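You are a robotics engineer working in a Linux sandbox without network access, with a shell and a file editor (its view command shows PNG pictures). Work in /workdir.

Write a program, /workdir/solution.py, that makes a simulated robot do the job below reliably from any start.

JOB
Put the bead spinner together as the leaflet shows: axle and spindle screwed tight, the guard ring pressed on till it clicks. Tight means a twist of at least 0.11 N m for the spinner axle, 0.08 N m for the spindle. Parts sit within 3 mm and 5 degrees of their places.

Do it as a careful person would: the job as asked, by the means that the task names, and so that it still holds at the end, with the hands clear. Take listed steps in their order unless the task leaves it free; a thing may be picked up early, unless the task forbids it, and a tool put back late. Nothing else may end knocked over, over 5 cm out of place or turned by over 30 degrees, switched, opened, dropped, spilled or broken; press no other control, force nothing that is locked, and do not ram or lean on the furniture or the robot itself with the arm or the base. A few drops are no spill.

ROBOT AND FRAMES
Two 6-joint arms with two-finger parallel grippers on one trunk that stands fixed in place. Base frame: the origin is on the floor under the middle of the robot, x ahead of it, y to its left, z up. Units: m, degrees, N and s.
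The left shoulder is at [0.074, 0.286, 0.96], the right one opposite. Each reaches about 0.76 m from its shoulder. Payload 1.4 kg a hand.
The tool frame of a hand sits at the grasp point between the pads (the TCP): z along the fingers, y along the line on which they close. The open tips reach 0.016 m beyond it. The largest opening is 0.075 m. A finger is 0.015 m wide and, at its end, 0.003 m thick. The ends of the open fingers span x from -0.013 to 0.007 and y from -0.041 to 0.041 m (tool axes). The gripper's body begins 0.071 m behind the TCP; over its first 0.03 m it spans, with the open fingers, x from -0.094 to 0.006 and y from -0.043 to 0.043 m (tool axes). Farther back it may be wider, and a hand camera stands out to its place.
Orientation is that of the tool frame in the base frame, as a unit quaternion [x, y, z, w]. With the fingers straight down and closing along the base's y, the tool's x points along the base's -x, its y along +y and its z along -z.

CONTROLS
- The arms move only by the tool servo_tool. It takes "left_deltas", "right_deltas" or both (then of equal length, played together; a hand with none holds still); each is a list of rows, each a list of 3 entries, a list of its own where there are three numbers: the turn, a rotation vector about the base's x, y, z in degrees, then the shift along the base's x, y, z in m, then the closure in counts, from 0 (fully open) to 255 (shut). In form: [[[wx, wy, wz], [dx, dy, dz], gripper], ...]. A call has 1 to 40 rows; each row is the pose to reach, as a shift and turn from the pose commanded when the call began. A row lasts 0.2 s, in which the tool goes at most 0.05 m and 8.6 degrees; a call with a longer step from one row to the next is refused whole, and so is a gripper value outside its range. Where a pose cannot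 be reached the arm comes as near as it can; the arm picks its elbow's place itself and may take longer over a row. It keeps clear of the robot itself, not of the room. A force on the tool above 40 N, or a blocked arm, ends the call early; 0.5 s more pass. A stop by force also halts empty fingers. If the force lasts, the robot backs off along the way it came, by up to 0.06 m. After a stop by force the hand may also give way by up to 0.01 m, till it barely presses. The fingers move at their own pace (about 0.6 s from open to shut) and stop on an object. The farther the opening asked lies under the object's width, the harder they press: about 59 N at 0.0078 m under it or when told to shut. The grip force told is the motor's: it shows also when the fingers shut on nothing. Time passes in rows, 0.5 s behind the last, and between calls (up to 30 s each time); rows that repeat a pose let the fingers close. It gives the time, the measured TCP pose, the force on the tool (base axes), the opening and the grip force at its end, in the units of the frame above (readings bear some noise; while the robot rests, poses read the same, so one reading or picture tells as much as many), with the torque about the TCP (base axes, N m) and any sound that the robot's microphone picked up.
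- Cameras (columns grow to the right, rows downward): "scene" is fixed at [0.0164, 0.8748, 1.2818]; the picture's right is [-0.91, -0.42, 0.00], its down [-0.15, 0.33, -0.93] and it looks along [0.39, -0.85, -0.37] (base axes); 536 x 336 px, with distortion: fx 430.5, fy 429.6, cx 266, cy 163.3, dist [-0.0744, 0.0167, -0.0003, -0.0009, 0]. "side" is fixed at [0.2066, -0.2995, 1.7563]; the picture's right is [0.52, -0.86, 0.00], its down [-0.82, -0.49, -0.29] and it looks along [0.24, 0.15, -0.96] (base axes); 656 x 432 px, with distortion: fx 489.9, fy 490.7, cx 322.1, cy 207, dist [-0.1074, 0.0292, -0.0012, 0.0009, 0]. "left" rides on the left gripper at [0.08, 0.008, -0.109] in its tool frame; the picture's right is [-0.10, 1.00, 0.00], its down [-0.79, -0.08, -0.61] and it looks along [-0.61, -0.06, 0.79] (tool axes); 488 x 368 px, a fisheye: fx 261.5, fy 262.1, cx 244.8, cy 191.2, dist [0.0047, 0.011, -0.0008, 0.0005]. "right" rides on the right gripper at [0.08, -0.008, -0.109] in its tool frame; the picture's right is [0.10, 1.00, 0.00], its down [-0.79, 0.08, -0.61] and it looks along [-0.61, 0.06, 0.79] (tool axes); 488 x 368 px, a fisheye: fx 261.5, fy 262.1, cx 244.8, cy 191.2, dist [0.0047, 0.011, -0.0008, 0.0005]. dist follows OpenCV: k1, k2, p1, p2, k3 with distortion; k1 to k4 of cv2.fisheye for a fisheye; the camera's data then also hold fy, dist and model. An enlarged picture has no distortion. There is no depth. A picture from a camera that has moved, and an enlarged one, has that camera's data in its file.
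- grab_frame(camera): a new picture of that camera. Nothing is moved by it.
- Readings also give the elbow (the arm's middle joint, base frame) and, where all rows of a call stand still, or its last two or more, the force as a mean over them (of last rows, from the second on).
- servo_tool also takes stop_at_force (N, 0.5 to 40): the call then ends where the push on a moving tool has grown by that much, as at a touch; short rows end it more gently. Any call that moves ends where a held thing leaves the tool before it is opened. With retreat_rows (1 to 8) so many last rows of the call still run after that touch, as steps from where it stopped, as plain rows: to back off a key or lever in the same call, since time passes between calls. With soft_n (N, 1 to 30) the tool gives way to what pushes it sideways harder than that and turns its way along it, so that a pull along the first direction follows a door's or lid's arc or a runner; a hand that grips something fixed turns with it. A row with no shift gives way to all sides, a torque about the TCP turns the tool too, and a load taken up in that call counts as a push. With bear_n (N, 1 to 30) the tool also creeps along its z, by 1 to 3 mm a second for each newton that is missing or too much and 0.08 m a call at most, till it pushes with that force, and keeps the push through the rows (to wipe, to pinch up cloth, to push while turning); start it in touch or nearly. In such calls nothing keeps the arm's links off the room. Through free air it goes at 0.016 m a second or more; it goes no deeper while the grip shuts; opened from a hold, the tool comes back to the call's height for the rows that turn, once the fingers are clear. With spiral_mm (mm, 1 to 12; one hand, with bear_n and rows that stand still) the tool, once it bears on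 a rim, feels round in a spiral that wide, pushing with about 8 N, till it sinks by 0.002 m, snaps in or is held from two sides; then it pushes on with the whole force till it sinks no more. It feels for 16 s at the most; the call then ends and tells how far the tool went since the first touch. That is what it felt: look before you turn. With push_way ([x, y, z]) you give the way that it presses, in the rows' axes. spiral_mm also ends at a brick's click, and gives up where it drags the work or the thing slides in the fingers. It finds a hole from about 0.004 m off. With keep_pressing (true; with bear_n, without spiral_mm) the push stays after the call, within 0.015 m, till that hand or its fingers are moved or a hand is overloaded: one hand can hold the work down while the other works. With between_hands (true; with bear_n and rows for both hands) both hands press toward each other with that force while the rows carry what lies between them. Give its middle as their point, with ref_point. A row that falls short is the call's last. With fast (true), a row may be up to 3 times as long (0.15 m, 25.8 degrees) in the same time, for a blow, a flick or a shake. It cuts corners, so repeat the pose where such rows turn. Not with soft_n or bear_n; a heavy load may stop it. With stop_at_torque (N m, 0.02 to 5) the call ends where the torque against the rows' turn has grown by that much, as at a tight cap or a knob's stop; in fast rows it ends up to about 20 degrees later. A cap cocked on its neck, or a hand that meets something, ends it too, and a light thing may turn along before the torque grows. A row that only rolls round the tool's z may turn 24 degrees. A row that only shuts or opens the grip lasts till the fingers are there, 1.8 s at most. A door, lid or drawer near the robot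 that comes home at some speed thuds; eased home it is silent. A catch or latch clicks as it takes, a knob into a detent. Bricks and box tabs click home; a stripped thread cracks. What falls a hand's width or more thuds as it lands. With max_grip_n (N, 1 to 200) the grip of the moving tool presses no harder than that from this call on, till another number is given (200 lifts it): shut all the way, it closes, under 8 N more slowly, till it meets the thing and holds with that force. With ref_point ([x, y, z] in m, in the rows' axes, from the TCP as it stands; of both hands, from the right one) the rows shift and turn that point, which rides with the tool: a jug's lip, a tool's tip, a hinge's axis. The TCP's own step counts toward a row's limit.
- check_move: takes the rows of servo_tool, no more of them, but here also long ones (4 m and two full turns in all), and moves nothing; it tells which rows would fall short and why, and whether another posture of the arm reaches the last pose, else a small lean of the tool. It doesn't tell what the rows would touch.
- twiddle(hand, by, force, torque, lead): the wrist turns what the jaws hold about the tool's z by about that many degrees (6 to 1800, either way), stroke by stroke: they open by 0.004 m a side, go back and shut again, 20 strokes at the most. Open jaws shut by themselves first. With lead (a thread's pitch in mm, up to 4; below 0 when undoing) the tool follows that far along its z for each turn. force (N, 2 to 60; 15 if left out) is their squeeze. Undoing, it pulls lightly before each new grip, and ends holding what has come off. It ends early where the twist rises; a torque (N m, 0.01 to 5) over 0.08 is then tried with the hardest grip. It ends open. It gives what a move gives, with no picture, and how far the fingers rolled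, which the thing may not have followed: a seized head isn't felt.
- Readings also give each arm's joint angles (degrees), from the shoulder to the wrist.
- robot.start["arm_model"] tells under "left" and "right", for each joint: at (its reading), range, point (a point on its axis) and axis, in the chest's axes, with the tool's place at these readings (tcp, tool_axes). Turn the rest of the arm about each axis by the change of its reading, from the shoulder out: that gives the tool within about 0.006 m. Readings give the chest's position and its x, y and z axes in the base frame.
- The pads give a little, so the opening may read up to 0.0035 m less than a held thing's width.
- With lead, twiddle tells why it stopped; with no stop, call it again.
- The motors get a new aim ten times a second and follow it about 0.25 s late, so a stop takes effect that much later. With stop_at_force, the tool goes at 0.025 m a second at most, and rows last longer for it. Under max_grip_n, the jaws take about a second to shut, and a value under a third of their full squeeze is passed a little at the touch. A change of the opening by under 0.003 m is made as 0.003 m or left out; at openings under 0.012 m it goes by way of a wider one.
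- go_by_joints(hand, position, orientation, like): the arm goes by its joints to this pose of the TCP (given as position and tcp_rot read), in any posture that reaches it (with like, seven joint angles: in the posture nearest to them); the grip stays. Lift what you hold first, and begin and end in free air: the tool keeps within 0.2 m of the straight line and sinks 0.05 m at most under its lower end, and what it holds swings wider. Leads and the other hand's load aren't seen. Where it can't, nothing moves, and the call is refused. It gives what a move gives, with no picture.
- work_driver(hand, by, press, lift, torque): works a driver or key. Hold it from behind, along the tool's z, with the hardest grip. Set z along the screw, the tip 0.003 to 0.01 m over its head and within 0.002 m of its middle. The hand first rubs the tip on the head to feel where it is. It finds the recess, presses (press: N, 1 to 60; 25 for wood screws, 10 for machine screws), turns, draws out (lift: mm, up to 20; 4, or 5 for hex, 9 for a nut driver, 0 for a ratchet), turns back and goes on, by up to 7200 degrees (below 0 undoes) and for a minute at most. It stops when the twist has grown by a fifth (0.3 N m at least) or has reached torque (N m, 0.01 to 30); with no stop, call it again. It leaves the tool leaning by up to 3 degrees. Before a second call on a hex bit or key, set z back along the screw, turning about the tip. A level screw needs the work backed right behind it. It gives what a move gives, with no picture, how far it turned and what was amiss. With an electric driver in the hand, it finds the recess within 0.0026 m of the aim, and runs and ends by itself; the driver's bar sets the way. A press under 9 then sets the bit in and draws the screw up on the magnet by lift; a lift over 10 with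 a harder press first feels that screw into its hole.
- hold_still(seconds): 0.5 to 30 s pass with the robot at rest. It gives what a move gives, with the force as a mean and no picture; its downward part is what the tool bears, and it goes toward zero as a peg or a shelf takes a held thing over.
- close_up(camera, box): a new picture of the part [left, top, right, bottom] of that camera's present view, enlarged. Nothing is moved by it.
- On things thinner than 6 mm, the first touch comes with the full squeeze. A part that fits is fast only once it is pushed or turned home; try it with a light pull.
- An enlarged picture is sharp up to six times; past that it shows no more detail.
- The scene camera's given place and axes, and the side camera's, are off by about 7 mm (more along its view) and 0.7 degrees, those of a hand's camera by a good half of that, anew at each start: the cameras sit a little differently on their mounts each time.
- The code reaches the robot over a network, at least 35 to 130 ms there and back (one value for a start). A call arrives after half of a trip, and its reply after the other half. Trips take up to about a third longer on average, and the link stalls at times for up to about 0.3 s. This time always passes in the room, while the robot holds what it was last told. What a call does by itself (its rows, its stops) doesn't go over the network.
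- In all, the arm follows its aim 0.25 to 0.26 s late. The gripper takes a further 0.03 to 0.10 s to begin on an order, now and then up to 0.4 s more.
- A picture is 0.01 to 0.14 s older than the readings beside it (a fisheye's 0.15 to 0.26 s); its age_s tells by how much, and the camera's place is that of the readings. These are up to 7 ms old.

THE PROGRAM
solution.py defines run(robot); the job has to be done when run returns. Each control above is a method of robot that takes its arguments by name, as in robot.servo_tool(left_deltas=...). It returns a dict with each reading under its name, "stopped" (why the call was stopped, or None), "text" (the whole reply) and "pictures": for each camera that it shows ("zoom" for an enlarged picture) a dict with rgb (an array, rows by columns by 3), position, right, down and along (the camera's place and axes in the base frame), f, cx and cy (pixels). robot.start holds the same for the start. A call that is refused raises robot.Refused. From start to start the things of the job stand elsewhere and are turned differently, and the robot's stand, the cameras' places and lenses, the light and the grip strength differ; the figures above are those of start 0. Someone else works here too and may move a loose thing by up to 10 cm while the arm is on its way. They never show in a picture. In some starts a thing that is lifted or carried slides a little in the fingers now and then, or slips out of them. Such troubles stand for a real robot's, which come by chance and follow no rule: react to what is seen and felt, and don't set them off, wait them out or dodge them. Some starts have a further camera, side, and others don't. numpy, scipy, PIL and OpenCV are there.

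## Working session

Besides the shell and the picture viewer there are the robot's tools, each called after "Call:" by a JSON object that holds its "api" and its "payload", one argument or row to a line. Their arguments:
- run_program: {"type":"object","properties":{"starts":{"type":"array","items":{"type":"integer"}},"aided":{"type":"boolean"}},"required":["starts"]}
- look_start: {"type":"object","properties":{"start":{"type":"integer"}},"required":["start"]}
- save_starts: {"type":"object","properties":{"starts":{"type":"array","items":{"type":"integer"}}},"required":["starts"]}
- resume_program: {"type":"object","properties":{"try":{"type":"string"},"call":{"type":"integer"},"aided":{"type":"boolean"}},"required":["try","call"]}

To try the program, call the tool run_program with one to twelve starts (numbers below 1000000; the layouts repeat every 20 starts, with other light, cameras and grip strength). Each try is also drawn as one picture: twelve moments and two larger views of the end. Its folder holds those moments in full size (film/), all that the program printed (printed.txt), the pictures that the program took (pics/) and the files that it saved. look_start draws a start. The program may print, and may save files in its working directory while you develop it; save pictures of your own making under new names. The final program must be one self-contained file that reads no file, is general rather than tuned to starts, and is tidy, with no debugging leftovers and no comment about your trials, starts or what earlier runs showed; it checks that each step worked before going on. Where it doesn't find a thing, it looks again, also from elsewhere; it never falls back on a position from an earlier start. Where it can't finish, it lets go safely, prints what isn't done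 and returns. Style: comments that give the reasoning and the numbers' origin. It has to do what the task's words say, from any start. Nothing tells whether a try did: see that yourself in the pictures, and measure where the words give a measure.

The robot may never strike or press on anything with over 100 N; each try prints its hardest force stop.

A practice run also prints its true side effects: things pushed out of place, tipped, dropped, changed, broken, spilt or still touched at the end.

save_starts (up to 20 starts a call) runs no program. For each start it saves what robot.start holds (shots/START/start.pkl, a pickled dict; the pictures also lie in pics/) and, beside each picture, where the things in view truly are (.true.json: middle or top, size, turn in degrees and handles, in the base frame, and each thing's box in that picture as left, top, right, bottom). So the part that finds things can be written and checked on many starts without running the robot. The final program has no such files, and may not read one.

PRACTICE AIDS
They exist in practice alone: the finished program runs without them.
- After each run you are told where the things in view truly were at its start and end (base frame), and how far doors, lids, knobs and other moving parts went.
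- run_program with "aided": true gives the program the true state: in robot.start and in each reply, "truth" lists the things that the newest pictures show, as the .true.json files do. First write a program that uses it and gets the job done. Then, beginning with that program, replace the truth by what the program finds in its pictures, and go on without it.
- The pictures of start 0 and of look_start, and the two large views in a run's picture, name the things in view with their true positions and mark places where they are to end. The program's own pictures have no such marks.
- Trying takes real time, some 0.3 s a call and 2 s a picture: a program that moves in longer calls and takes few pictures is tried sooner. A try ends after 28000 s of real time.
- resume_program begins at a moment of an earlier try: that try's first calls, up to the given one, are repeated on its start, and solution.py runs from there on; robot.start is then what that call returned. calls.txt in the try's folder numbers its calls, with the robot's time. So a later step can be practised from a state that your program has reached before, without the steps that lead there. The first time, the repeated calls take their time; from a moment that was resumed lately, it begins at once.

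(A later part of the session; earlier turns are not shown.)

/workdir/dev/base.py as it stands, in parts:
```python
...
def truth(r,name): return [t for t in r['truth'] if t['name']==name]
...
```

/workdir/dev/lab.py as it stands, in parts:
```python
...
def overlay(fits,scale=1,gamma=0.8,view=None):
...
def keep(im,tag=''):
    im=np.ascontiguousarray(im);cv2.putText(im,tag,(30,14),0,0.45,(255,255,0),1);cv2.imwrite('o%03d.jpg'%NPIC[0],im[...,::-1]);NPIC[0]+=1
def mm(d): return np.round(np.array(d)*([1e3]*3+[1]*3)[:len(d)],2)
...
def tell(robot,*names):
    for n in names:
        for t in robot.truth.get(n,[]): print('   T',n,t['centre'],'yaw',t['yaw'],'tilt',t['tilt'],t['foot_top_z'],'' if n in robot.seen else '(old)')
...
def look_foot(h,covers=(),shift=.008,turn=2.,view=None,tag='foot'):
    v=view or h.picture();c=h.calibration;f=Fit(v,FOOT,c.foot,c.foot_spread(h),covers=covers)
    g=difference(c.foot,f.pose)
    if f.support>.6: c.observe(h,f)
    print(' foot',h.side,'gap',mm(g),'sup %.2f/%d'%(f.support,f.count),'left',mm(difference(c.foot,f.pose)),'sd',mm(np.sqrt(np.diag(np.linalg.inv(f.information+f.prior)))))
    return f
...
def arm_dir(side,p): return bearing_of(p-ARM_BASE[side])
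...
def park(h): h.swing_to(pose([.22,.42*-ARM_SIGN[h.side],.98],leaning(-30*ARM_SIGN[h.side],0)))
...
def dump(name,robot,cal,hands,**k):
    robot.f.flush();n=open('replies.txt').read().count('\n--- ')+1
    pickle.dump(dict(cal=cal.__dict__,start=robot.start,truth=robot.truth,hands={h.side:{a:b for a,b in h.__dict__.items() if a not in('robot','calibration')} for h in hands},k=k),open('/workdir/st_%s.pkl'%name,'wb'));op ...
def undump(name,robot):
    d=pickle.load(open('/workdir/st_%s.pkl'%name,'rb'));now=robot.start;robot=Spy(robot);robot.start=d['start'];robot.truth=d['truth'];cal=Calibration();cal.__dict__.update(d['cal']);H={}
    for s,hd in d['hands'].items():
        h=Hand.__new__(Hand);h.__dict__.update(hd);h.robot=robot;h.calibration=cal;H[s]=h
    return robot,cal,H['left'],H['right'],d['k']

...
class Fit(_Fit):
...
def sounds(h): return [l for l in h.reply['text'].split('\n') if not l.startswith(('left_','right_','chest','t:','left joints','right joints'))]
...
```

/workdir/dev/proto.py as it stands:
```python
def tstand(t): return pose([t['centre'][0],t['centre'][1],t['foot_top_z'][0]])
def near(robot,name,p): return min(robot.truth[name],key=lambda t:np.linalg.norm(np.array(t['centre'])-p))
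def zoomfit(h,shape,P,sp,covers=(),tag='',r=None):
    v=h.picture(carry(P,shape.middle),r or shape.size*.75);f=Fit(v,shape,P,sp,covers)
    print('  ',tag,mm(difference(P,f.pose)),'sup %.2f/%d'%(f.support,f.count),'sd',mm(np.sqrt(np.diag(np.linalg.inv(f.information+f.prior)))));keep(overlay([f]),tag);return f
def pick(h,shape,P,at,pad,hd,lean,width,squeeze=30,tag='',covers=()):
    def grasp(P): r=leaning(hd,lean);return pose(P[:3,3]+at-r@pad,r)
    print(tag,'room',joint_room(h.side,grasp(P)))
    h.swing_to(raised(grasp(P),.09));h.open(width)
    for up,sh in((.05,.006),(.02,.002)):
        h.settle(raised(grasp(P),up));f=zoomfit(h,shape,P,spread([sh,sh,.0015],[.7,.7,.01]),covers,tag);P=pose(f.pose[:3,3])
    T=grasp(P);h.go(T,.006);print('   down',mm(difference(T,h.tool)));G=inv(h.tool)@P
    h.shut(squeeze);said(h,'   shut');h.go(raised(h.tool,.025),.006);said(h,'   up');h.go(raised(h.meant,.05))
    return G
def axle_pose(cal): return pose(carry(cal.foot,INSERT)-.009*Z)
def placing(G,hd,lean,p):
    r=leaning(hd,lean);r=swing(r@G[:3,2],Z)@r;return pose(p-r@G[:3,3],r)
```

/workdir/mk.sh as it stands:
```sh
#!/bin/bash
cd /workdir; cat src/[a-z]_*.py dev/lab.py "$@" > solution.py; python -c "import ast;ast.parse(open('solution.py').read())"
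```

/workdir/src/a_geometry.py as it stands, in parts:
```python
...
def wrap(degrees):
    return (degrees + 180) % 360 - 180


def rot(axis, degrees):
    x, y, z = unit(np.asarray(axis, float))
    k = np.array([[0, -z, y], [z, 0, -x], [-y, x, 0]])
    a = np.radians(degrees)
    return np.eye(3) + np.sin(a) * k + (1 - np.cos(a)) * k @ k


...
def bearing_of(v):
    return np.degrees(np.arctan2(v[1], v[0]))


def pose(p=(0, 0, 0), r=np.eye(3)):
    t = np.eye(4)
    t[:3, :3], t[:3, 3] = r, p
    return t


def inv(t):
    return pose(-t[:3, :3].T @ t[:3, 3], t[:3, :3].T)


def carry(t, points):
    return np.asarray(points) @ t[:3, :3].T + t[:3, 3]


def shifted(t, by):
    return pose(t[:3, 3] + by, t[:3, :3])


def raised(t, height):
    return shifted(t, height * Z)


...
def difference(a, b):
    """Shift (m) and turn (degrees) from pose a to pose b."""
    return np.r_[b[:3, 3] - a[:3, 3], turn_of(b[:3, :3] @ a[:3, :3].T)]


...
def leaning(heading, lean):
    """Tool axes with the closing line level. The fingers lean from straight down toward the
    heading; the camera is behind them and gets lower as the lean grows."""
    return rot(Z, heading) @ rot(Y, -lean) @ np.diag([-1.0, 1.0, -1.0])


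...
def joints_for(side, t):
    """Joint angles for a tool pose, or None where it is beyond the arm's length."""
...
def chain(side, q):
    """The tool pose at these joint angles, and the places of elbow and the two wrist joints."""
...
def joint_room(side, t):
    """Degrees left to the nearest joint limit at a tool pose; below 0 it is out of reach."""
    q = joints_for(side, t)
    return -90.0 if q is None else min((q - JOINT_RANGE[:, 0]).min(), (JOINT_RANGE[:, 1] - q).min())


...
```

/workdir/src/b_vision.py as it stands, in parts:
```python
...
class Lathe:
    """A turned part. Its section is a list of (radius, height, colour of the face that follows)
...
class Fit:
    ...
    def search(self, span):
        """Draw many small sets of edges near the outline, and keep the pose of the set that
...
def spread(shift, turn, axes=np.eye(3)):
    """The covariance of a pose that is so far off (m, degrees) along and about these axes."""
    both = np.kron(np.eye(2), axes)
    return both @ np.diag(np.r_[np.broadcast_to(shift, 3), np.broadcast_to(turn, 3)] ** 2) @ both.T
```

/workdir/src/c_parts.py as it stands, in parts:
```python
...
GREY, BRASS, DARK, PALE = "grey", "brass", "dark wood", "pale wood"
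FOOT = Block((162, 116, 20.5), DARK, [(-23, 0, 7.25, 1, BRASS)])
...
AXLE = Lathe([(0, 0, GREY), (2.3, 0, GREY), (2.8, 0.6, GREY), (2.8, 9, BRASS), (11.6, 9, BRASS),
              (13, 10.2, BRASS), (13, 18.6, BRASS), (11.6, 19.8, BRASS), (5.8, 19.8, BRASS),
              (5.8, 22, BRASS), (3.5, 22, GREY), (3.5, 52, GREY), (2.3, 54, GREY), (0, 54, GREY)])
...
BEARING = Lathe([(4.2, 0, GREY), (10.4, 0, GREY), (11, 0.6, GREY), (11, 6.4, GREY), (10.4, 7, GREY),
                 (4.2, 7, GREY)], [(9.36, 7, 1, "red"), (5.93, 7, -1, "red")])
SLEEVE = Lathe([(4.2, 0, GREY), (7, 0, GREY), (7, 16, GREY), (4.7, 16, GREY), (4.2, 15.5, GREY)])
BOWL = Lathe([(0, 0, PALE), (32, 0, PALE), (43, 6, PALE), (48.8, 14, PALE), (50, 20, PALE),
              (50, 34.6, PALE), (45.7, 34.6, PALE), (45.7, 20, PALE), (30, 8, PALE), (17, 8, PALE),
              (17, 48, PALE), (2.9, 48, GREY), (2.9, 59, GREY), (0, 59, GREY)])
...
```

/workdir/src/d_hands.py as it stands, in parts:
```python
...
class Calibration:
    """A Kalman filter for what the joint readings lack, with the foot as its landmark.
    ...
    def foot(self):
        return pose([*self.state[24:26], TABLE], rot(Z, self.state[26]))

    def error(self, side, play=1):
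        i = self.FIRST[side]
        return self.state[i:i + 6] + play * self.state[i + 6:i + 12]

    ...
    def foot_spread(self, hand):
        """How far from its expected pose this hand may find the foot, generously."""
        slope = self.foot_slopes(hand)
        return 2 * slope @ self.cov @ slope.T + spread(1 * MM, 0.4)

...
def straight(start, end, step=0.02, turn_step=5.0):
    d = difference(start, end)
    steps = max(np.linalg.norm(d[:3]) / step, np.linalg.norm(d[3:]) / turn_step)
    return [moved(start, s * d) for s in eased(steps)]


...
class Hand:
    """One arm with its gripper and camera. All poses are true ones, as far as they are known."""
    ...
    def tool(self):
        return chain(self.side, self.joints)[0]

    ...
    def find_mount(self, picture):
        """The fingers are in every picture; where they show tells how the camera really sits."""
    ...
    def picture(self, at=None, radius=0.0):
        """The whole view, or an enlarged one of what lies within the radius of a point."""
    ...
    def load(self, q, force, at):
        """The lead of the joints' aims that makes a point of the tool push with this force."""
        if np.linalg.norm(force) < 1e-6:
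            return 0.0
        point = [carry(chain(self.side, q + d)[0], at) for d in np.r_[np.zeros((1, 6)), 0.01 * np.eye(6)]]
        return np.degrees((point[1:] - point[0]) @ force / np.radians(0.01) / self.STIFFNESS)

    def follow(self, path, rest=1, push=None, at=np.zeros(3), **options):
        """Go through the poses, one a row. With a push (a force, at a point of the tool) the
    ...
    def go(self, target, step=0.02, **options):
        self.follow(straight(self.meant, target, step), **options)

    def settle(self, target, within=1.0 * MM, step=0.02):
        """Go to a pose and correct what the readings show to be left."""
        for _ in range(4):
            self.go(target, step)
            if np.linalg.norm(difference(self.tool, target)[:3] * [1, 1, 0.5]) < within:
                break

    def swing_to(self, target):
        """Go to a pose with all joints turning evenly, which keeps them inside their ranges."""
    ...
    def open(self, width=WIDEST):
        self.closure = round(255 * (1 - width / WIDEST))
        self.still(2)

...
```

View /workdir/v/o.png

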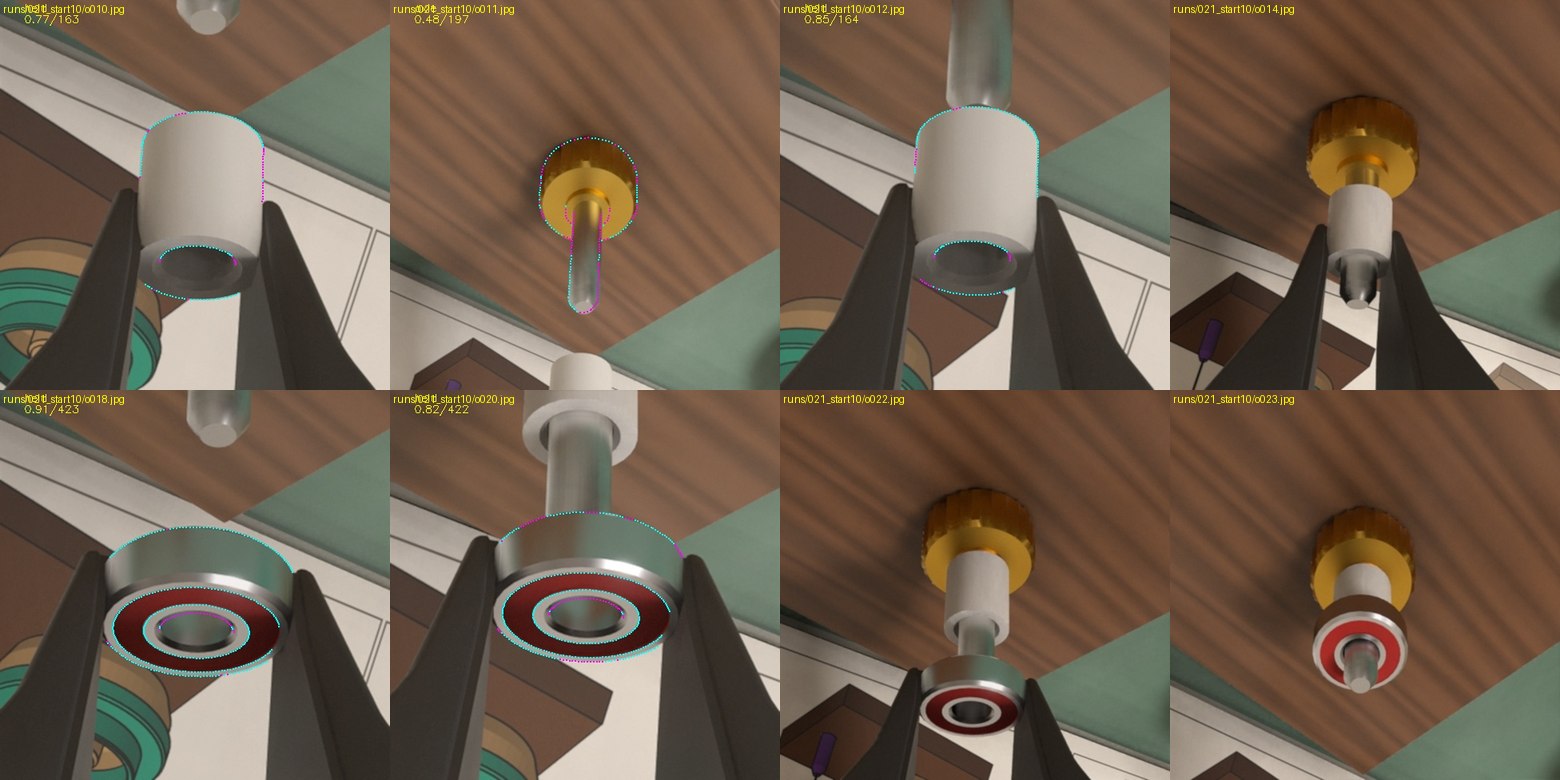

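```bash
cd /workdir; cat > dev/x11.py <<'EOF'
def run(robot):
    cal=Calibration();R=Hand(robot,'right',cal);L=Hand(robot,'left',cal);park(L)
    R.swing_to(pose([.40,-.25,.93],leaning(0,10)));now=chain('right',R.aim)[0];out=[];rng=np.random.default_rng(0);t0=time.time()
    for i in range(420):
        y=rng.uniform(-.45,.12);z=rng.choice([.76,.76,.8,.88]);lean=rng.choice([-25,0,15,30,45,67,85]);hd=arm_dir('right',np.array([.35,y,0]))+rng.uniform(-70,70)
        P=[pose([x,y,z],leaning(hd,lean)) for x in np.arange(.46,.1,-.01)]
        P=[p for p in P if joint_room('right',p)>0]
        if len(P)<3: continue
        rows=[[difference(now,p)[3:].tolist(),difference(now,p)[:3].tolist(),100] for p in P]
        try: r=robot.check_move(right_deltas=rows)
        except robot.Refused as e: print(e);continue
        out.append((P,r['text']))
        if i<4: print(y,z,lean,hd,len(P),r['text'][:600],list(r))
    pickle.dump(out,open('/workdir/v/body.pkl','wb'));print(time.time()-t0,len(out))
EOF
./mk.sh dev/proto.py dev/x11.py
```

```text
(no output)
```

Call:
{"api": "run_program", "payload": {
  "starts": [10],
  "aided": true
}}

```text
start 10: the program ran to its end; ended at 38 s after 394 calls; force stops 0; side effects: none; picture: runs/022_start10/film.png
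truly, at the start (base frame, m): spinner foot middle [0.464, -0.097, 0.75], turned -87.0 degrees; ball bearing middle [0.388, -0.274, 0.768], turned 91.0 degrees; ball bearing middle [0.304, -0.276, 0.768], turned 91.0 degrees; spacer sleeve middle [0.346, -0.275, 0.773], turned 91.0 degrees; spinner bowl middle [0.459, 0.086, 0.77], turned 88.0 degrees; beading needle middle [0.476, -0.275, 0.796], turned 111.0 degrees; spinner axle middle [0.335, -0.083, 0.753], turned -11.0 degrees; guard ring middle [0.331, 0.064, 0.752], turned -84.0 degrees; spindle middle [0.296, -0.159, 0.75], turned -178.0 degrees; peg block middle [0.394, -0.274, 0.755], turned -89.0 degrees; brake cheek middle [0.358, -0.465, 0.774], turned -93.0 degrees; plain cheek middle [0.428, -0.465, 0.771], turned -86.0 degrees; coil bridge middle [0.503, -0.425, 0.779], turned 3.0 degrees; leaflet middle [0.64, -0.075, 0.873], turned -90.0 degrees; brake cheek middle [0.358, -0.545, 0.774], turned -87.0 degrees; plain cheek middle [0.428, -0.545, 0.771], turned -94.0 degrees
truly, at the end (base frame, m): spinner foot middle [0.464, -0.097, 0.75], turned -87.0 degrees; ball bearing middle [0.388, -0.274, 0.768], turned 91.0 degrees; ball bearing middle [0.304, -0.276, 0.768], turned 91.0 degrees; spacer sleeve middle [0.346, -0.275, 0.773], turned 91.0 degrees; spinner bowl middle [0.459, 0.086, 0.77], turned 88.0 degrees; beading needle middle [0.476, -0.275, 0.796], turned 111.0 degrees; spinner axle middle [0.335, -0.083, 0.753], turned -11.0 degrees; guard ring middle [0.331, 0.064, 0.752], turned -84.0 degrees; spindle middle [0.296, -0.159, 0.75], turned -178.0 degrees; peg block middle [0.394, -0.274, 0.755], turned -89.0 degrees; coil bridge middle [0.503, -0.425, 0.779], turned 3.0 degrees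; plain cheek middle [0.428, -0.465, 0.771], turned -86.0 degrees; brake cheek middle [0.358, -0.465, 0.774], turned -93.0 degrees; leaflet middle [0.64, -0.075, 0.873], turned -90.0 degrees; plain cheek middle [0.428, -0.545, 0.771], turned -94.0 degrees; brake cheek middle [0.358, -0.545, 0.774], turned -87.0 degrees
-0.08693183822677103 0.8 0 -27.958319399663004 36 right hand would fall short: row 28, 29, 30, 31, 32, 33, 34, 35, 36 (row 28: the arm would meet the robot's body; short by 0.009 m and 0.0 degrees; no clear posture reaches the last pose from here) ['stopped', 'text', 'right hand would fall short', 'truth', 'pictures']
-0.4405792477487384 0.76 67 31.923713351128974 21 every row is in reach ['stopped', 'text', 'every row is in reach', 'truth', 'pictures']
-0.10421760781270745 0.88 67 40.131245151550786 19 right hand would fall short: row 18, 19 (row 18: the arm would meet the robot's body; short by 0.167 m and 0.0 degrees; no clear posture reaches the last pose from here; it does with the tool turned by [-10.0, 5.0, -10.0] degrees about the base axes) ['stopped', 'text', 'right hand would fall short', 'truth', 'pictures']
0.08299128155902796 0.76 67 -16.749520485904903 24 right hand would fall short: row 15, 16, 17, 18, 19, 20, 21, 22, 23, 24 (row 15: the arm would meet the robot's body; short by 0.008 m and 0.0 degrees; no clear posture reaches the last pose from here) ['stopped', 'text', 'right hand would fall short', 'truth', 'pictures']
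189.59405851364136 392
```

```bash
cd /workdir; cat > dev/body.py <<'EOF'
import sys,re,pickle;sys.path.insert(0,'/workdir/dev')
exec(open('/workdir/src/a_geometry.py').read())
np.set_printoptions(precision=3,suppress=True,linewidth=170)
D=pickle.load(open('/workdir/v/body.pkl','rb'));free=[];hit=[];why={}
for P,t in D:
    m=re.search(r'\(row (\d+): ([^;]*); short by ([\d.]+) m',t)
    if not m: free+=P;continue
    k=int(m[1])-1;why[m[2]]=why.get(m[2],0)+1
    free+=P[:k]
    if 'body' in m[2] and k>0 and float(m[3])<.012: hit.append(shifted(P[k],min(float(m[3]),.01)*X))
if __name__=='__main__':
    print(why,len(free),len(hit))
    rows=[]
    for T in hit:
        q=joints_for('right',T);t,l=chain('right',q);cam=carry(T,[.08,-.008,-.109]);lean=np.degrees(np.arctan2(-T[2,0],-T[2,2]))
        rows.append([lean,bearing_of(T[:3,1])-90,*T[:3,3],*cam,*l[1],*l[2]])
    rows=np.array(rows);rows=rows[np.lexsort((rows[:,3],rows[:,4].round(2),rows[:,0].round()))]
    for r in rows[::2]: print('%4d %5d'%(r[0].round(),wrap(r[1])),r[2:5],r[5:8],r[8:11],r[11:])
EOF
python dev/body.py
```

```text
{"the arm would meet the robot's body": 280, 'joint 3 at its end (1 is at the shoulder)': 3, 'joint 4 at its end (1 is at the shoulder)': 4} 8328 235
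 -25    31 [ 0.185 -0.408  0.76 ] [ 0.167 -0.429  0.893] [ 0.302 -0.356  0.962] [ 0.279 -0.351  0.892]
 -25   -22 [ 0.178 -0.368  0.76 ] [ 0.151 -0.366  0.893] [ 0.308 -0.425  0.959] [ 0.28  -0.411  0.892]
 -25    69 [ 0.218 -0.256  0.76 ] [ 0.216 -0.284  0.893] [ 0.279 -0.137  0.961] [ 0.257 -0.153  0.892]
 -25    41 [ 0.194 -0.205  0.76 ] [ 0.179 -0.229  0.893] [ 0.302 -0.114  0.959] [ 0.277 -0.133  0.892]
 -25    59 [ 0.21  -0.132  0.76 ] [ 0.204 -0.159  0.893] [ 0.284 -0.012  0.959] [ 0.265 -0.037  0.892]
 -25    69 [ 0.217 -0.124  0.76 ] [ 0.215 -0.152  0.893] [0.273 0.004 0.96 ] [ 0.256 -0.021  0.892]
 -25    73 [ 0.22  -0.093  0.76 ] [ 0.22  -0.12   0.893] [0.268 0.039 0.96 ] [0.252 0.013 0.892]
 -25    27 [ 0.18  -0.017  0.76 ] [ 0.16  -0.037  0.893] [0.293 0.057 0.961] [0.278 0.033 0.892]
 -25   105 [0.249 0.014 0.76 ] [ 0.264 -0.009  0.893] [0.23  0.145 0.961] [0.22  0.121 0.892]
 -25    29 [ 0.194 -0.405  0.8  ] [ 0.175 -0.425  0.933] [ 0.313 -0.355  1.002] [ 0.289 -0.35   0.932]
 -25   -58 [ 0.208 -0.329  0.8  ] [ 0.187 -0.311  0.933] [ 0.29  -0.437  1.   ] [ 0.266 -0.423  0.932]
 -25    58 [ 0.209 -0.233  0.8  ] [ 0.202 -0.26   0.933] [ 0.289 -0.121  1.   ] [ 0.266 -0.139  0.932]
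 -25     3 [ 0.178 -0.179  0.8  ] [ 0.152 -0.189  0.933] [ 0.313 -0.157  1.   ] [ 0.288 -0.172  0.932]
 -25    72 [0.219 0.031 0.8  ] [0.218 0.003 0.933] [0.266 0.164 0.999] [0.253 0.136 0.932]
   0   -83 [ 0.228 -0.422  0.76 ] [ 0.211 -0.343  0.869] [ 0.233 -0.466  1.   ] [ 0.233 -0.466  0.926]
   0   -20 [ 0.197 -0.247  0.76 ] [ 0.119 -0.227  0.869] [ 0.238 -0.262  1.   ] [ 0.238 -0.262  0.926]
   0    -9 [ 0.18  -0.176  0.76 ] [ 0.1   -0.171  0.869] [ 0.223 -0.183  1.   ] [ 0.223 -0.183  0.926]
   0    13 [ 0.186 -0.136  0.76 ] [ 0.11  -0.162  0.869] [ 0.229 -0.125  1.   ] [ 0.229 -0.125  0.926]
   0    98 [ 0.24  -0.119  0.76 ] [ 0.26  -0.197  0.869] [ 0.234 -0.076  1.   ] [ 0.234 -0.076  0.926]
   0    14 [ 0.187 -0.108  0.76 ] [ 0.112 -0.136  0.869] [ 0.23  -0.097  1.   ] [ 0.23  -0.097  0.926]
   0    98 [ 0.24  -0.078  0.76 ] [ 0.259 -0.156  0.869] [ 0.234 -0.035  1.   ] [ 0.234 -0.035  0.926]
   0    97 [0.24  0.016 0.76 ] [ 0.259 -0.062  0.869] [0.234 0.06  1.   ] [0.234 0.06  0.926]
   0    68 [0.225 0.057 0.76 ] [ 0.203 -0.02   0.869] [0.241 0.098 1.   ] [0.241 0.098 0.926]
   0    54 [0.219 0.088 0.76 ] [0.18  0.018 0.869] [0.244 0.124 1.   ] [0.244 0.124 0.926]
   0    28 [ 0.2   -0.436  0.8  ] [ 0.134 -0.482  0.909] [ 0.239 -0.415  1.04 ] [ 0.239 -0.415  0.966]
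   0   -21 [ 0.204 -0.363  0.8  ] [ 0.127 -0.341  0.909] [ 0.245 -0.38   1.04 ] [ 0.245 -0.38   0.966]
   0    25 [ 0.199 -0.275  0.8  ] [ 0.131 -0.318  0.909] [ 0.239 -0.256  1.04 ] [ 0.239 -0.256  0.966]
   0    50 [ 0.217 -0.23   0.8  ] [ 0.172 -0.297  0.909] [ 0.245 -0.197  1.04 ] [ 0.245 -0.197  0.966]
   0    35 [ 0.207 -0.12   0.8  ] [ 0.146 -0.173  0.909] [ 0.243 -0.095  1.04 ] [ 0.243 -0.095  0.966]
   0   -27 [ 0.199 -0.087  0.8  ] [ 0.125 -0.056  0.909] [ 0.238 -0.108  1.04 ] [ 0.238 -0.108  0.966]
   0    16 [ 0.188 -0.008  0.8  ] [ 0.114 -0.039  0.909] [0.23  0.004 1.04 ] [0.23  0.004 0.966]
   0   -14 [0.186 0.007 0.8  ] [0.107 0.019 0.909] [ 0.229 -0.005  1.04 ] [ 0.229 -0.005  0.966]
   0    23 [ 0.158 -0.345  0.88 ] [ 0.088 -0.384  0.989] [ 0.198 -0.327  1.12 ] [ 0.198 -0.327  1.046]
   0    76 [ 0.145 -0.224  0.88 ] [ 0.133 -0.303  0.989] [ 0.156 -0.181  1.12 ] [ 0.156 -0.181  1.046]
   0    66 [ 0.115 -0.149  0.88 ] [ 0.09  -0.225  0.989] [ 0.133 -0.109  1.12 ] [ 0.133 -0.109  1.046]
  15   -85 [ 0.229 -0.444  0.76 ] [ 0.213 -0.34   0.845] [ 0.218 -0.435  1.005] [ 0.229 -0.444  0.932]
  15   -66 [ 0.234 -0.406  0.76 ] [ 0.185 -0.312  0.845] [ 0.22  -0.397  1.004] [ 0.234 -0.405  0.932]
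  15    16 [ 0.289 -0.372  0.76 ] [ 0.19  -0.409  0.845] [ 0.273 -0.367  1.004] [ 0.288 -0.372  0.932]
  15   -61 [ 0.244 -0.279  0.76 ] [ 0.187 -0.19   0.845] [ 0.237 -0.28   1.006] [ 0.244 -0.279  0.932]
  15    54 [ 0.238 -0.182  0.76 ] [ 0.184 -0.273  0.845] [ 0.223 -0.193  1.004] [ 0.238 -0.183  0.932]
  15    66 [ 0.23  -0.111  0.76 ] [ 0.195 -0.21   0.845] [ 0.218 -0.125  1.004] [ 0.23  -0.111  0.932]
  15    45 [ 0.257 -0.084  0.76 ] [ 0.188 -0.164  0.845] [ 0.244 -0.099  1.004] [ 0.257 -0.085  0.932]
  15    15 [ 0.29  -0.065  0.76 ] [ 0.19  -0.101  0.845] [ 0.278 -0.077  1.004] [ 0.289 -0.066  0.932]
  15    -5 [ 0.295 -0.053  0.76 ] [ 0.189 -0.052  0.845] [ 0.286 -0.062  1.005] [ 0.294 -0.053  0.932]
  15    65 [0.23  0.026 0.76 ] [ 0.194 -0.074  0.845] [0.221 0.008 1.004] [0.23  0.025 0.932]
  15    51 [0.245 0.029 0.76 ] [ 0.186 -0.058  0.845] [0.235 0.013 1.004] [0.245 0.029 0.932]
  15   110 [0.248 0.046 0.76 ] [ 0.293 -0.05   0.845] [0.242 0.034 1.005] [0.248 0.046 0.932]
  15    96 [0.235 0.068 0.76 ] [ 0.255 -0.036  0.845] [0.228 0.053 1.004] [0.235 0.068 0.932]
  15   -70 [ 0.23  -0.349  0.8  ] [ 0.188 -0.252  0.885] [ 0.219 -0.345  1.045] [ 0.23  -0.348  0.972]
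  15    16 [ 0.225 -0.243  0.8  ] [ 0.126 -0.282  0.885] [ 0.206 -0.25   1.044] [ 0.224 -0.244  0.972]
  15    24 [ 0.21  -0.127  0.8  ] [ 0.118 -0.178  0.885] [ 0.198 -0.14   1.044] [ 0.21  -0.127  0.972]
  15   -11 [ 0.197 -0.058  0.8  ] [ 0.092 -0.045  0.885] [ 0.193 -0.063  1.046] [ 0.196 -0.057  0.972]
  15    92 [0.227 0.029 0.8  ] [ 0.24  -0.076  0.885] [0.219 0.013 1.044] [0.227 0.028 0.972]
  15    61 [0.23  0.097 0.8  ] [0.186 0.    0.885] [0.222 0.079 1.044] [0.23  0.096 0.972]
  15    10 [0.198 0.117 0.8  ] [0.096 0.09  0.885] [0.194 0.108 1.045] [0.197 0.117 0.972]
  15   -86 [ 0.148 -0.386  0.88 ] [ 0.133 -0.281  0.965] [ 0.138 -0.375  1.125] [ 0.148 -0.385  1.052]
  15     1 [ 0.217 -0.345  0.88 ] [ 0.112 -0.356  0.965] [ 0.199 -0.34   1.124] [ 0.216 -0.346  1.052]
  15    56 [ 0.116 -0.119  0.88 ] [ 0.064 -0.211  0.965] [ 0.11  -0.137  1.124] [ 0.116 -0.12   1.052]
  30    24 [ 0.224 -0.438  0.76 ] [ 0.115 -0.496  0.814] [ 0.177 -0.449  0.999] [ 0.183 -0.456  0.926]
  30   -30 [ 0.3   -0.408  0.76 ] [ 0.189 -0.352  0.814] [ 0.227 -0.371  0.99 ] [ 0.261 -0.385  0.926]
  30    59 [ 0.238 -0.347  0.76 ] [ 0.183 -0.458  0.814] [ 0.214 -0.385  1.   ] [ 0.215 -0.386  0.926]
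  30   -48 [ 0.279 -0.266  0.76 ] [ 0.191 -0.179  0.814] [ 0.234 -0.238  0.998] [ 0.249 -0.233  0.926]
  30    74 [ 0.235 -0.254  0.76 ] [ 0.209 -0.375  0.814] [ 0.211 -0.297  0.999] [ 0.223 -0.297  0.926]
  30    -5 [ 0.314 -0.177  0.76 ] [ 0.19  -0.172  0.814] [ 0.243 -0.188  0.993] [ 0.269 -0.172  0.926]
  30    64 [ 0.237 -0.166  0.76 ] [ 0.191 -0.282  0.814] [ 0.19  -0.223  0.993] [ 0.218 -0.207  0.926]
  30   -35 [ 0.296 -0.111  0.76 ] [ 0.191 -0.046  0.814] [ 0.256 -0.089  1.   ] [ 0.259 -0.085  0.926]
  30    88 [ 0.228 -0.027  0.76 ] [ 0.232 -0.151  0.814] [ 0.208 -0.098  0.993] [ 0.226 -0.072  0.926]
  30    17 [0.308 0.012 0.76 ] [ 0.192 -0.033  0.814] [ 0.248 -0.027  0.993] [ 0.265 -0.002  0.926]
  30    28 [0.295 0.052 0.76 ] [ 0.19  -0.014  0.814] [0.239 0.002 0.992] [0.256 0.031 0.926]
  30    89 [0.227 0.091 0.76 ] [ 0.234 -0.033  0.814] [0.212 0.015 0.992] [0.227 0.046 0.926]
  30    13 [ 0.215 -0.409  0.8  ] [ 0.097 -0.446  0.854] [ 0.157 -0.405  1.037] [ 0.171 -0.419  0.966]
  30   -30 [ 0.3   -0.352  0.8  ] [ 0.189 -0.297  0.854] [ 0.226 -0.325  1.031] [ 0.261 -0.33   0.966]
  30    61 [ 0.237 -0.188  0.8  ] [ 0.185 -0.3    0.854] [ 0.188 -0.24   1.033] [ 0.216 -0.227  0.966]
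  30    88 [ 0.228 -0.143  0.8  ] [ 0.233 -0.267  0.854] [ 0.208 -0.201  1.036] [ 0.227 -0.188  0.966]
  30    87 [ 0.23  -0.044  0.8  ] [ 0.232 -0.168  0.854] [ 0.208 -0.114  1.033] [ 0.228 -0.089  0.966]
  30    26 [0.299 0.04  0.8  ] [ 0.192 -0.023  0.854] [ 0.241 -0.008  1.032] [0.259 0.019 0.966]
  30   -31 [ 0.256 -0.389  0.88 ] [ 0.147 -0.33   0.934] [ 0.184 -0.351  1.11 ] [ 0.218 -0.365  1.046]
  30    80 [ 0.145 -0.156  0.88 ] [ 0.133 -0.279  0.934] [ 0.117 -0.227  1.112] [ 0.138 -0.2    1.046]
  45   -55 [ 0.269 -0.45   0.76 ] [ 0.186 -0.345  0.781] [ 0.176 -0.357  0.964] [ 0.22  -0.379  0.909]
  45    13 [ 0.307 -0.402  0.76 ] [ 0.179 -0.441  0.781] [ 0.191 -0.398  0.971] [ 0.223 -0.422  0.909]
  45    15 [ 0.316 -0.363  0.76 ] [ 0.189 -0.406  0.781] [ 0.193 -0.366  0.968] [ 0.233 -0.386  0.909]
  45    33 [ 0.298 -0.337  0.76 ] [ 0.191 -0.417  0.781] [ 0.196 -0.369  0.975] [ 0.226 -0.384  0.909]
  45    69 [ 0.24  -0.255  0.76 ] [ 0.201 -0.383  0.781] [ 0.202 -0.334  0.982] [ 0.21  -0.336  0.909]
  45    72 [ 0.238 -0.054  0.76 ] [ 0.206 -0.184  0.781] [ 0.179 -0.173  0.964] [ 0.213 -0.137  0.909]
  45    78 [ 0.236 -0.047  0.76 ] [ 0.217 -0.18   0.781] [ 0.186 -0.167  0.965] [ 0.219 -0.132  0.909]
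  45    40 [0.286 0.053 0.76 ] [ 0.189 -0.039  0.781] [ 0.196 -0.047  0.963] [ 0.22  -0.002  0.909]
  45    98 [0.23  0.082 0.76 ] [ 0.257 -0.049  0.781] [ 0.219 -0.042  0.967] [ 0.242 -0.003  0.909]
  45    10 [ 0.32  -0.402  0.8  ] [ 0.19  -0.435  0.821] [ 0.2   -0.395  1.009] [ 0.235 -0.419  0.949]
  45    23 [ 0.31  -0.319  0.8  ] [ 0.191 -0.38   0.821] [ 0.188 -0.341  1.008] [ 0.231 -0.354  0.949]
  45    80 [ 0.235 -0.13   0.8  ] [ 0.221 -0.263  0.821] [ 0.187 -0.233  1.012] [ 0.221 -0.215  0.949]
  45   -27 [ 0.314 -0.075  0.8  ] [ 0.192 -0.02   0.821] [ 0.233 -0.041  1.022] [ 0.237 -0.035  0.949]
  45    10 [0.32  0.066 0.8  ] [0.19  0.034 0.821] [0.218 0.016 1.012] [0.235 0.051 0.949]
  45   -37 [ 0.224 -0.436  0.88 ] [ 0.113 -0.361  0.901] [ 0.116 -0.349  1.081] [ 0.155 -0.383  1.029]
  45   -85 [ 0.16  -0.384  0.88 ] [ 0.141 -0.252  0.901] [ 0.148 -0.298  1.103] [ 0.153 -0.298  1.029]
  45    10 [ 0.259 -0.286  0.88 ] [ 0.129 -0.318  0.901] [ 0.122 -0.301  1.082] [ 0.174 -0.301  1.029]
  45   -25 [ 0.175 -0.235  0.88 ] [ 0.051 -0.186  0.901] [ 0.099 -0.192  1.102] [ 0.097 -0.198  1.029]
  45    44 [ 0.207 -0.139  0.88 ] [ 0.117 -0.238  0.901] [ 0.112 -0.239  1.081] [ 0.145 -0.2    1.029]
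  67    20 [ 0.314 -0.402  0.76 ] [ 0.194 -0.456  0.729] [ 0.158 -0.416  0.924] [ 0.187 -0.45   0.865]
  67   -40 [ 0.3   -0.206  0.76 ] [ 0.195 -0.126  0.729] [ 0.204 -0.108  0.939] [ 0.197 -0.117  0.865]
  67   -14 [ 0.33  -0.162  0.76 ] [ 0.2   -0.137  0.729] [ 0.166 -0.169  0.918] [ 0.198 -0.128  0.865]
  67    97 [ 0.225 -0.147  0.76 ] [ 0.25  -0.276  0.729] [ 0.248 -0.281  0.939] [ 0.243 -0.281  0.865]
  67   -16 [ 0.328 -0.111  0.76 ] [ 0.199 -0.082  0.729] [ 0.178 -0.106  0.929] [ 0.198 -0.073  0.865]
  67   -15 [ 0.328 -0.067  0.76 ] [ 0.199 -0.039  0.729] [ 0.183 -0.057  0.933] [ 0.197 -0.03   0.865]
  67    11 [ 0.33  -0.008  0.76 ] [ 0.203 -0.042  0.729] [ 0.169 -0.089  0.907] [ 0.197 -0.035  0.865]
  67    33 [0.338 0.036 0.76 ] [ 0.233 -0.044  0.729] [ 0.189 -0.097  0.897] [ 0.225 -0.04   0.865]
  67    38 [0.328 0.08  0.76 ] [ 0.229 -0.008  0.729] [ 0.189 -0.063  0.897] [ 0.221 -0.004  0.865]
  67    93 [0.226 0.111 0.76 ] [ 0.243 -0.02   0.729] [ 0.2  -0.08  0.9 ] [ 0.235 -0.025  0.865]
  67    23 [ 0.247 -0.412  0.8  ] [ 0.13  -0.472  0.769] [ 0.126 -0.476  0.979] [ 0.123 -0.467  0.905]
  67    51 [0.25  0.067 0.8  ] [ 0.174 -0.04   0.769] [ 0.14  -0.101  0.936] [ 0.165 -0.038  0.905]
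  67     0 [0.306 0.087 0.8  ] [0.174 0.078 0.769] [0.159 0.047 0.967] [0.17  0.086 0.905]
  67   -23 [ 0.317 -0.181  0.88 ] [ 0.193 -0.136  0.849] [ 0.17  -0.156  1.05 ] [ 0.192 -0.127  0.985]
  67    50 [ 0.269 -0.061  0.88 ] [ 0.191 -0.167  0.849] [ 0.136 -0.216  1.014] [ 0.182 -0.166  0.985]
  67    26 [0.307 0.065 0.88 ] [ 0.193 -0.002  0.849] [ 0.161 -0.056  1.022] [0.186 0.003 0.985]
  85   -26 [ 0.39  -0.099  0.76 ] [ 0.283 -0.054  0.69 ] [ 0.211 -0.077  0.86 ] [ 0.245 -0.026  0.818]
  85   -34 [ 0.334 -0.174  0.8  ] [ 0.234 -0.115  0.73 ] [ 0.213 -0.063  0.929] [ 0.201 -0.082  0.858]
  85   118 [0.208 0.104 0.8  ] [0.271 0.006 0.73 ] [ 0.239 -0.092  0.876] [ 0.286 -0.038  0.858]
  85    -7 [ 0.309 -0.013  0.88 ] [ 0.193 -0.006  0.81 ] [ 0.131 -0.054  0.976] [0.149 0.008 0.938]
  85   -12 [0.309 0.05  0.88 ] [0.195 0.068 0.81 ] [0.15  0.08  1.012] [0.151 0.086 0.938]
```

```bash
cd /workdir; cat >> dev/lab.py <<'EOF'
_follow=Hand.follow
def _logged(s,path,rest=1,push=None,at=np.zeros(3),**o):
    a=dict(side=s.side,read0=s.read.copy(),aim0=s.aim.copy(),wanted0=s.wanted.copy(),sag=s.sag.copy(),push0=s.push.copy(),n=len(path),touch=push is not None,path=np.array([joints_for(s.side,t) if joints_for(s.side,t) is not None else np.zeros(6) for t in path])-s.calibration.error(s.side))
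    _follow(s,path,rest,push,at,**o);a.update(read=s.read.copy(),aim=s.aim.copy(),wanted=s.wanted.copy(),slack=s.slack.copy(),opening=s.opening,text='reach' in s.reply['text'])
    with open('moves.pkl','ab') as f: pickle.dump(a,f)
Hand.follow=_logged
EOF
sed -i 's/T=grasp(P);h.go(T,.006);/T=grasp(P);h.settle(T,.0015,.006);/' dev/proto.py
cat > dev/x10.py <<'EOF'
def run(robot):
    robot,cal,L,R,k=undump('t2',robot)
    R.go(raised(R.meant,.07))
    for name,shape,p,mid,seat,LEAN in(('ball bearing',BEARING,[.304,-.276,.768],.0035,.022,8),('spacer sleeve',SLEEVE,[.346,-.275,.773],.010,.029,15),('ball bearing',BEARING,[.388,-.274,.768],.0035,.045,30)):
        P=tstand(near(robot,name,p));tag=name[-7:]
        G=pick(R,shape,P,mid*Z,np.array([.001,0,.011]),0 if seat<.04 else 15,LEAN,shape.radius*2+.014,tag=tag)
        A=axle_pose(cal);hd=arm_dir('right',A[:3,3]);top=.054
        R.swing_to(placing(G,hd,LEAN,A[:3,3]+(top+.04)*Z));look_foot(R);A=axle_pose(cal)
        for up in(.02,.006):
            R.settle(placing(G,hd,LEAN,A[:3,3]+(top+up)*Z))
            f=zoomfit(R,shape,R.tool@G,spread(.0015,2),tag='held');G=inv(R.tool)@f.pose
            f=zoomfit(R,AXLE,A,spread(.002,[.5,.5,.01]),[(shape,R.tool@G)],tag='axle');A=pose(f.pose[:3,3])
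        R.settle(placing(G,hd,LEAN,A[:3,3]+(top+.002)*Z),.0007);R.picture();tell(robot,name,'spinner axle');print('   est',mm((R.tool@G)[:3,3]),mm(A[:3,3]))
        for z in(top-.002,top-.007,seat+.003):
            if z<seat: continue
            R.follow(straight(R.meant,placing(G,hd,LEAN,A[:3,3]+z*Z),.003),push=-1*Z,at=G[:3,3]);print('   at',z,mm((R.tool@G)[:3,3]-A[:3,3]),R.force,*sounds(R))
        R.follow([R.tool]*2,push=np.zeros(3));R.open(shape.radius*2+.014);print(sounds(R));R.go(raised(R.tool,.05));v=R.picture(A[:3,3]+.03*Z,.04);keep(v.lens['rgb'])
        R.go(raised(R.meant,.04))
    tell(robot,name,'spacer sleeve','spinner axle','spinner foot');park(R);F=cal.foot[:3,3];a=arm_dir('left',F)
    for hd,ln,up in((0,15,.17),(-40,30,.15),(40,30,.15)):
        r=leaning(a+hd,ln);T=pose(F+up*Z-(.03+ln*.001)*rot(Z,a+hd)@X,r)
        if joint_room('left',T)<3: print('skip');continue
        L.swing_to(T);v=L.picture();L.find_mount(v.lens);v.mount=L.mount;f=look_foot(L,view=v);keep(overlay([f]))
    dump('stack',robot,cal,[L,R])
EOF
./mk.sh dev/proto.py dev/x10.py
```

```text
(no output)
```

Call:
{"api": "resume_program", "payload": {
  "try": "018_start10",
  "call": 238,
  "aided": true
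}}

```text
start 10: the program ran to its end; ended at 517 s after 117 calls; force stops 0; side effects: none; picture: runs/023_start10/film.png
truly, at the start (base frame, m): spinner foot middle [0.464, -0.097, 0.75], turned -87.0 degrees; ball bearing middle [0.388, -0.274, 0.768], turned 91.0 degrees; ball bearing middle [0.304, -0.276, 0.768], turned 91.0 degrees; spacer sleeve middle [0.346, -0.275, 0.773], turned 91.0 degrees; spinner bowl middle [0.459, 0.086, 0.77], turned 88.0 degrees; beading needle middle [0.476, -0.275, 0.796], turned 111.0 degrees; spinner axle middle [0.335, -0.083, 0.753], turned -11.0 degrees; guard ring middle [0.331, 0.064, 0.752], turned -84.0 degrees; spindle middle [0.296, -0.159, 0.75], turned -178.0 degrees; peg block middle [0.394, -0.274, 0.755], turned -89.0 degrees; brake cheek middle [0.358, -0.465, 0.774], turned -93.0 degrees; plain cheek middle [0.428, -0.465, 0.771], turned -86.0 degrees; coil bridge middle [0.503, -0.425, 0.779], turned 3.0 degrees; leaflet middle [0.64, -0.075, 0.873], turned -90.0 degrees; brake cheek middle [0.358, -0.545, 0.774], turned -87.0 degrees; plain cheek middle [0.428, -0.545, 0.771], turned -94.0 degrees
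truly, at the end (base frame, m): spinner foot middle [0.457, -0.102, 0.75], turned -100.0 degrees; ball bearing middle [0.461, -0.08, 0.801], turned 104.0 degrees; ball bearing middle [0.461, -0.08, 0.778], turned 120.0 degrees; spacer sleeve middle [0.461, -0.079, 0.789], turned 120.0 degrees; spinner bowl middle [0.459, 0.086, 0.77], turned 88.0 degrees; beading needle middle [0.475, -0.275, 0.796], turned 111.0 degrees; spinner axle middle [0.461, -0.08, 0.779], turned -143.0 degrees; guard ring middle [0.331, 0.064, 0.752], turned -84.0 degrees; spindle middle [0.296, -0.159, 0.75], turned -178.0 degrees; peg block middle [0.393, -0.274, 0.755], turned -89.0 degrees; leaflet middle [0.64, -0.075, 0.873], turned -90.0 degrees; brake cheek middle [0.358, -0.465, 0.774], turned -93.0 degrees; brake cheek middle [0.358, -0.545, 0.774], turned -87.0 degrees; plain cheek middle [0.428, -0.465, 0.771], turned -86.0 degrees; plain cheek middle [0.428, -0.545, 0.771], turned -94.0 degrees; coil bridge middle [0.503, -0.425, 0.779], turned 3.0 degrees
  0.19  0.12  0.  ] sup 0.47/194 sd [0.3  0.2  0.56 0.28 0.42 0.01]
   T spacer sleeve [0.461, -0.079, 0.81] yaw 119.0 tilt 1 [0.802, 0.818] 
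   T spinner axle [0.461, -0.08, 0.779] yaw -143.0 tilt 0 [0.752, 0.807] 
   est [458.62 -83.36 803.97] [460.09 -82.14 749.41]
   at 0.052 [-1.83 -0.86 48.31] [-1.  -1.   1.5]
   at 0.047 [-2.12 -1.18 44.11] [ 0.3 -0.7  0.4]
   at 0.032 [-1.98 -0.77 33.24] [-0.5 -0.5  3.3]
[]
bearing room 33.911028818574096
   bearing [-3.06 -3.98 -1.77 -0.26  0.21  0.  ] sup 0.66/398 sd [0.24 0.08 0.21 0.2  0.18 0.01]
   bearing [ 0.08 -1.61  0.15 -0.24  0.14 -0.  ] sup 0.69/473 sd [0.23 0.08 0.14 0.14 0.13 0.01]
   down [ 0.13  0.01  0.51 -0.05  0.02 -0.23]
   shut t 474.6 p [ 380.47 -280.87  776.9 ] F [-0.7  0.1  0.7] Tq [0.0, 0.02, -0.02] w 0.0205 g 28.5  
   up t 476.5 p [ 378.23 -281.26  802.46] F [-0.6  0.7 -1.4] Tq [-0.01, -0.03, 0.02] w 0.0205 g 28.6  
 foot right gap [ 2.93  1.7  -1.75  1.05 -0.31 -0.64] sup 0.75/147 left [ 0.22 -0.03 -0.34  0.41 -0.2   0.15] sd [0.21 0.23 0.23 0.31 0.29 0.29]
   held [ 0.06  0.05  0.68 -0.02  0.32 -0.  ] sup 0.87/411 sd [0.18 0.11 0.1  0.11 0.11 2.  ]
   axle [-1.55 -0.07  1.99 -0.89 -0.12 -0.  ] sup 0.35/202 sd [0.26 0.17 0.37 0.25 0.35 0.01]
   held [ 0.6  -0.16 -0.6  -0.02 -0.07 -0.  ] sup 0.86/411 sd [0.19 0.12 0.1  0.1  0.11 2.  ]
   axle [ 1.09  2.05 -1.75  0.33  0.04 -0.  ] sup 0.41/202 sd [0.31 0.22 0.35 0.26 0.38 0.01]
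   T ball bearing [0.462, -0.081, 0.809] yaw 104.0 tilt 0 [0.806, 0.813] 
   T ball bearing [0.461, -0.08, 0.778] yaw 120.0 tilt 0 [0.774, 0.781] 
   T spinner axle [0.461, -0.08, 0.779] yaw -143.0 tilt 0 [0.752, 0.807] 
   est [459.75 -83.77 806.66] [459.39 -82.96 751.74]
   at 0.052 [-1.38  0.44 52.13] [-0.5 -0.6  0.6]
   at 0.047 [-1.18  0.45 46.29] [0.4 0.5 1.9]
   at 0.048 [-1.66  0.9  47.  ] [ 3.   2.1 -0.7]
[]
   T ball bearing [0.461, -0.08, 0.801] yaw 104.0 tilt 0 [0.797, 0.804] 
   T ball bearing [0.461, -0.08, 0.778] yaw 120.0 tilt 0 [0.774, 0.781] 
   T spacer sleeve [0.461, -0.079, 0.789] yaw 120.0 tilt 0 [0.781, 0.797] 
   T spinner axle [0.461, -0.08, 0.779] yaw -143.0 tilt 0 [0.752, 0.807] 
   T spinner foot [0.457, -0.102, 0.75] yaw -100.0 tilt 0 [0.74, 0.761] 
skip
 foot left gap [ 2.09 -6.32  5.9  -1.17  0.31  3.83] sup 0.94/160 left [-0.46 -0.38  0.01 -0.09 -0.09  0.04] sd [0.11 0.25 0.28 0.17 0.31 0.11]
 foot left gap [-3.59  1.82  0.68 -0.37  0.84  0.51] sup 0.92/160 left [-0.21  0.14  0.22 -0.28  0.24 -0.05] sd [0.21 0.12 0.23 0.25 0.21 0.17]
```

```bash
cd /workdir; cat runs/023_start10/dumps.txt; tail -3 runs/023_start10/calls.txt; cat >> dev/proto.py <<'EOF'
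STACK=Lathe([(0,9,BRASS),(11.6,9,BRASS),(13,10.2,BRASS),(13,18.6,BRASS),(11.6,19.8,BRASS),(5.8,19.8,BRASS),(5.8,22,GREY),(10.4,22,GREY),(11,22.6,GREY),(11,28.4,GREY),(10.4,29,GREY),(7,29,GREY),(7,45,GREY),(10.4,45,GREY),(11,45.6,GREY),(11,51.4,GREY),(10.4,52,GREY),(3.5,52,GREY),(2.3,54,GREY),(0,54,GREY)],[(9.36,52,1,'red'),(5.93,52,-1,'red'),(9.36,29,1,'red')])
EOF
cat > dev/x12.py <<'EOF'
def run(robot):
    robot,cal,L,R,k=undump('stack',robot);h=L;LEAN=25
    P=tstand(robot.truth['spinner bowl'][0]);G=pick(h,BOWL,P,.040*Z,np.array([0,0,.008]),arm_dir('left',P[:3,3]),LEAN,.052,tag='bowl')
    A=axle_pose(cal);hd=arm_dir('left',A[:3,3]);top=.052
    h.swing_to(raised(h.meant,.05))
    h.swing_to(placing(G,hd,LEAN,A[:3,3]+(top+.07)*Z));print('room',joint_room('left',h.meant))
    f=zoomfit(h,BOWL,h.tool@G,spread(.0015,2),tag='held');G=inv(h.tool)@f.pose
    f=look_foot(h,[(STACK,A),(BOWL,h.tool@G)]);keep(overlay([f]));A=axle_pose(cal)
    h.settle(placing(G,hd,LEAN,A[:3,3]+(top+.065)*Z))
    f=zoomfit(h,STACK,A,spread(.002,[.5,.5,.01]),[(BOWL,h.tool@G)],tag='axle');A=pose(f.pose[:3,3])
    h.settle(placing(G,hd,LEAN,A[:3,3]+(top+.005)*Z),.0007);v=h.picture();f=Fit(v,FOOT,cal.foot,cal.foot_spread(h),[(BOWL,h.tool@G)]);keep(overlay([f]));print('foot',mm(difference(cal.foot,f.pose)))
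    tell(robot,'spinner bowl','spinner axle');print('   est',mm((h.tool@G)[:3,3]),mm(A[:3,3]))
    dump('bowlhover',robot,cal,[L,R],G=G,A=A)
    for z in(top-.002,top-.007,top-.015,top-.025,top-.032):
        h.follow(straight(h.meant,placing(G,hd,LEAN,A[:3,3]+z*Z),.003),push=-1*Z,at=G[:3,3]);d=(h.tool@G)[:3,3]-A[:3,3];print('   at',z,mm(d),h.force,*sounds(h))
        if d[2]-z>.005: break
    h.picture();tell(robot,'spinner bowl')
    h.follow([h.tool]*2,push=np.zeros(3));h.open(.052);print(sounds(h));h.go(raised(h.tool,.06));B=raised(A,.022)
    f=zoomfit(h,BOWL,B,spread([.002,.002,.004],[.7,.7,.01]),tag='on');tell(robot,'spinner bowl','spinner foot')
    dump('bowl',robot,cal,[L,R],B=f.pose)
EOF
./mk.sh dev/proto.py dev/x12.py
```

```text
stack call 117 t 517.4
353 513.0 s grab_frame
354 517.4 s servo_tool
355 517.5 s grab_frame
```

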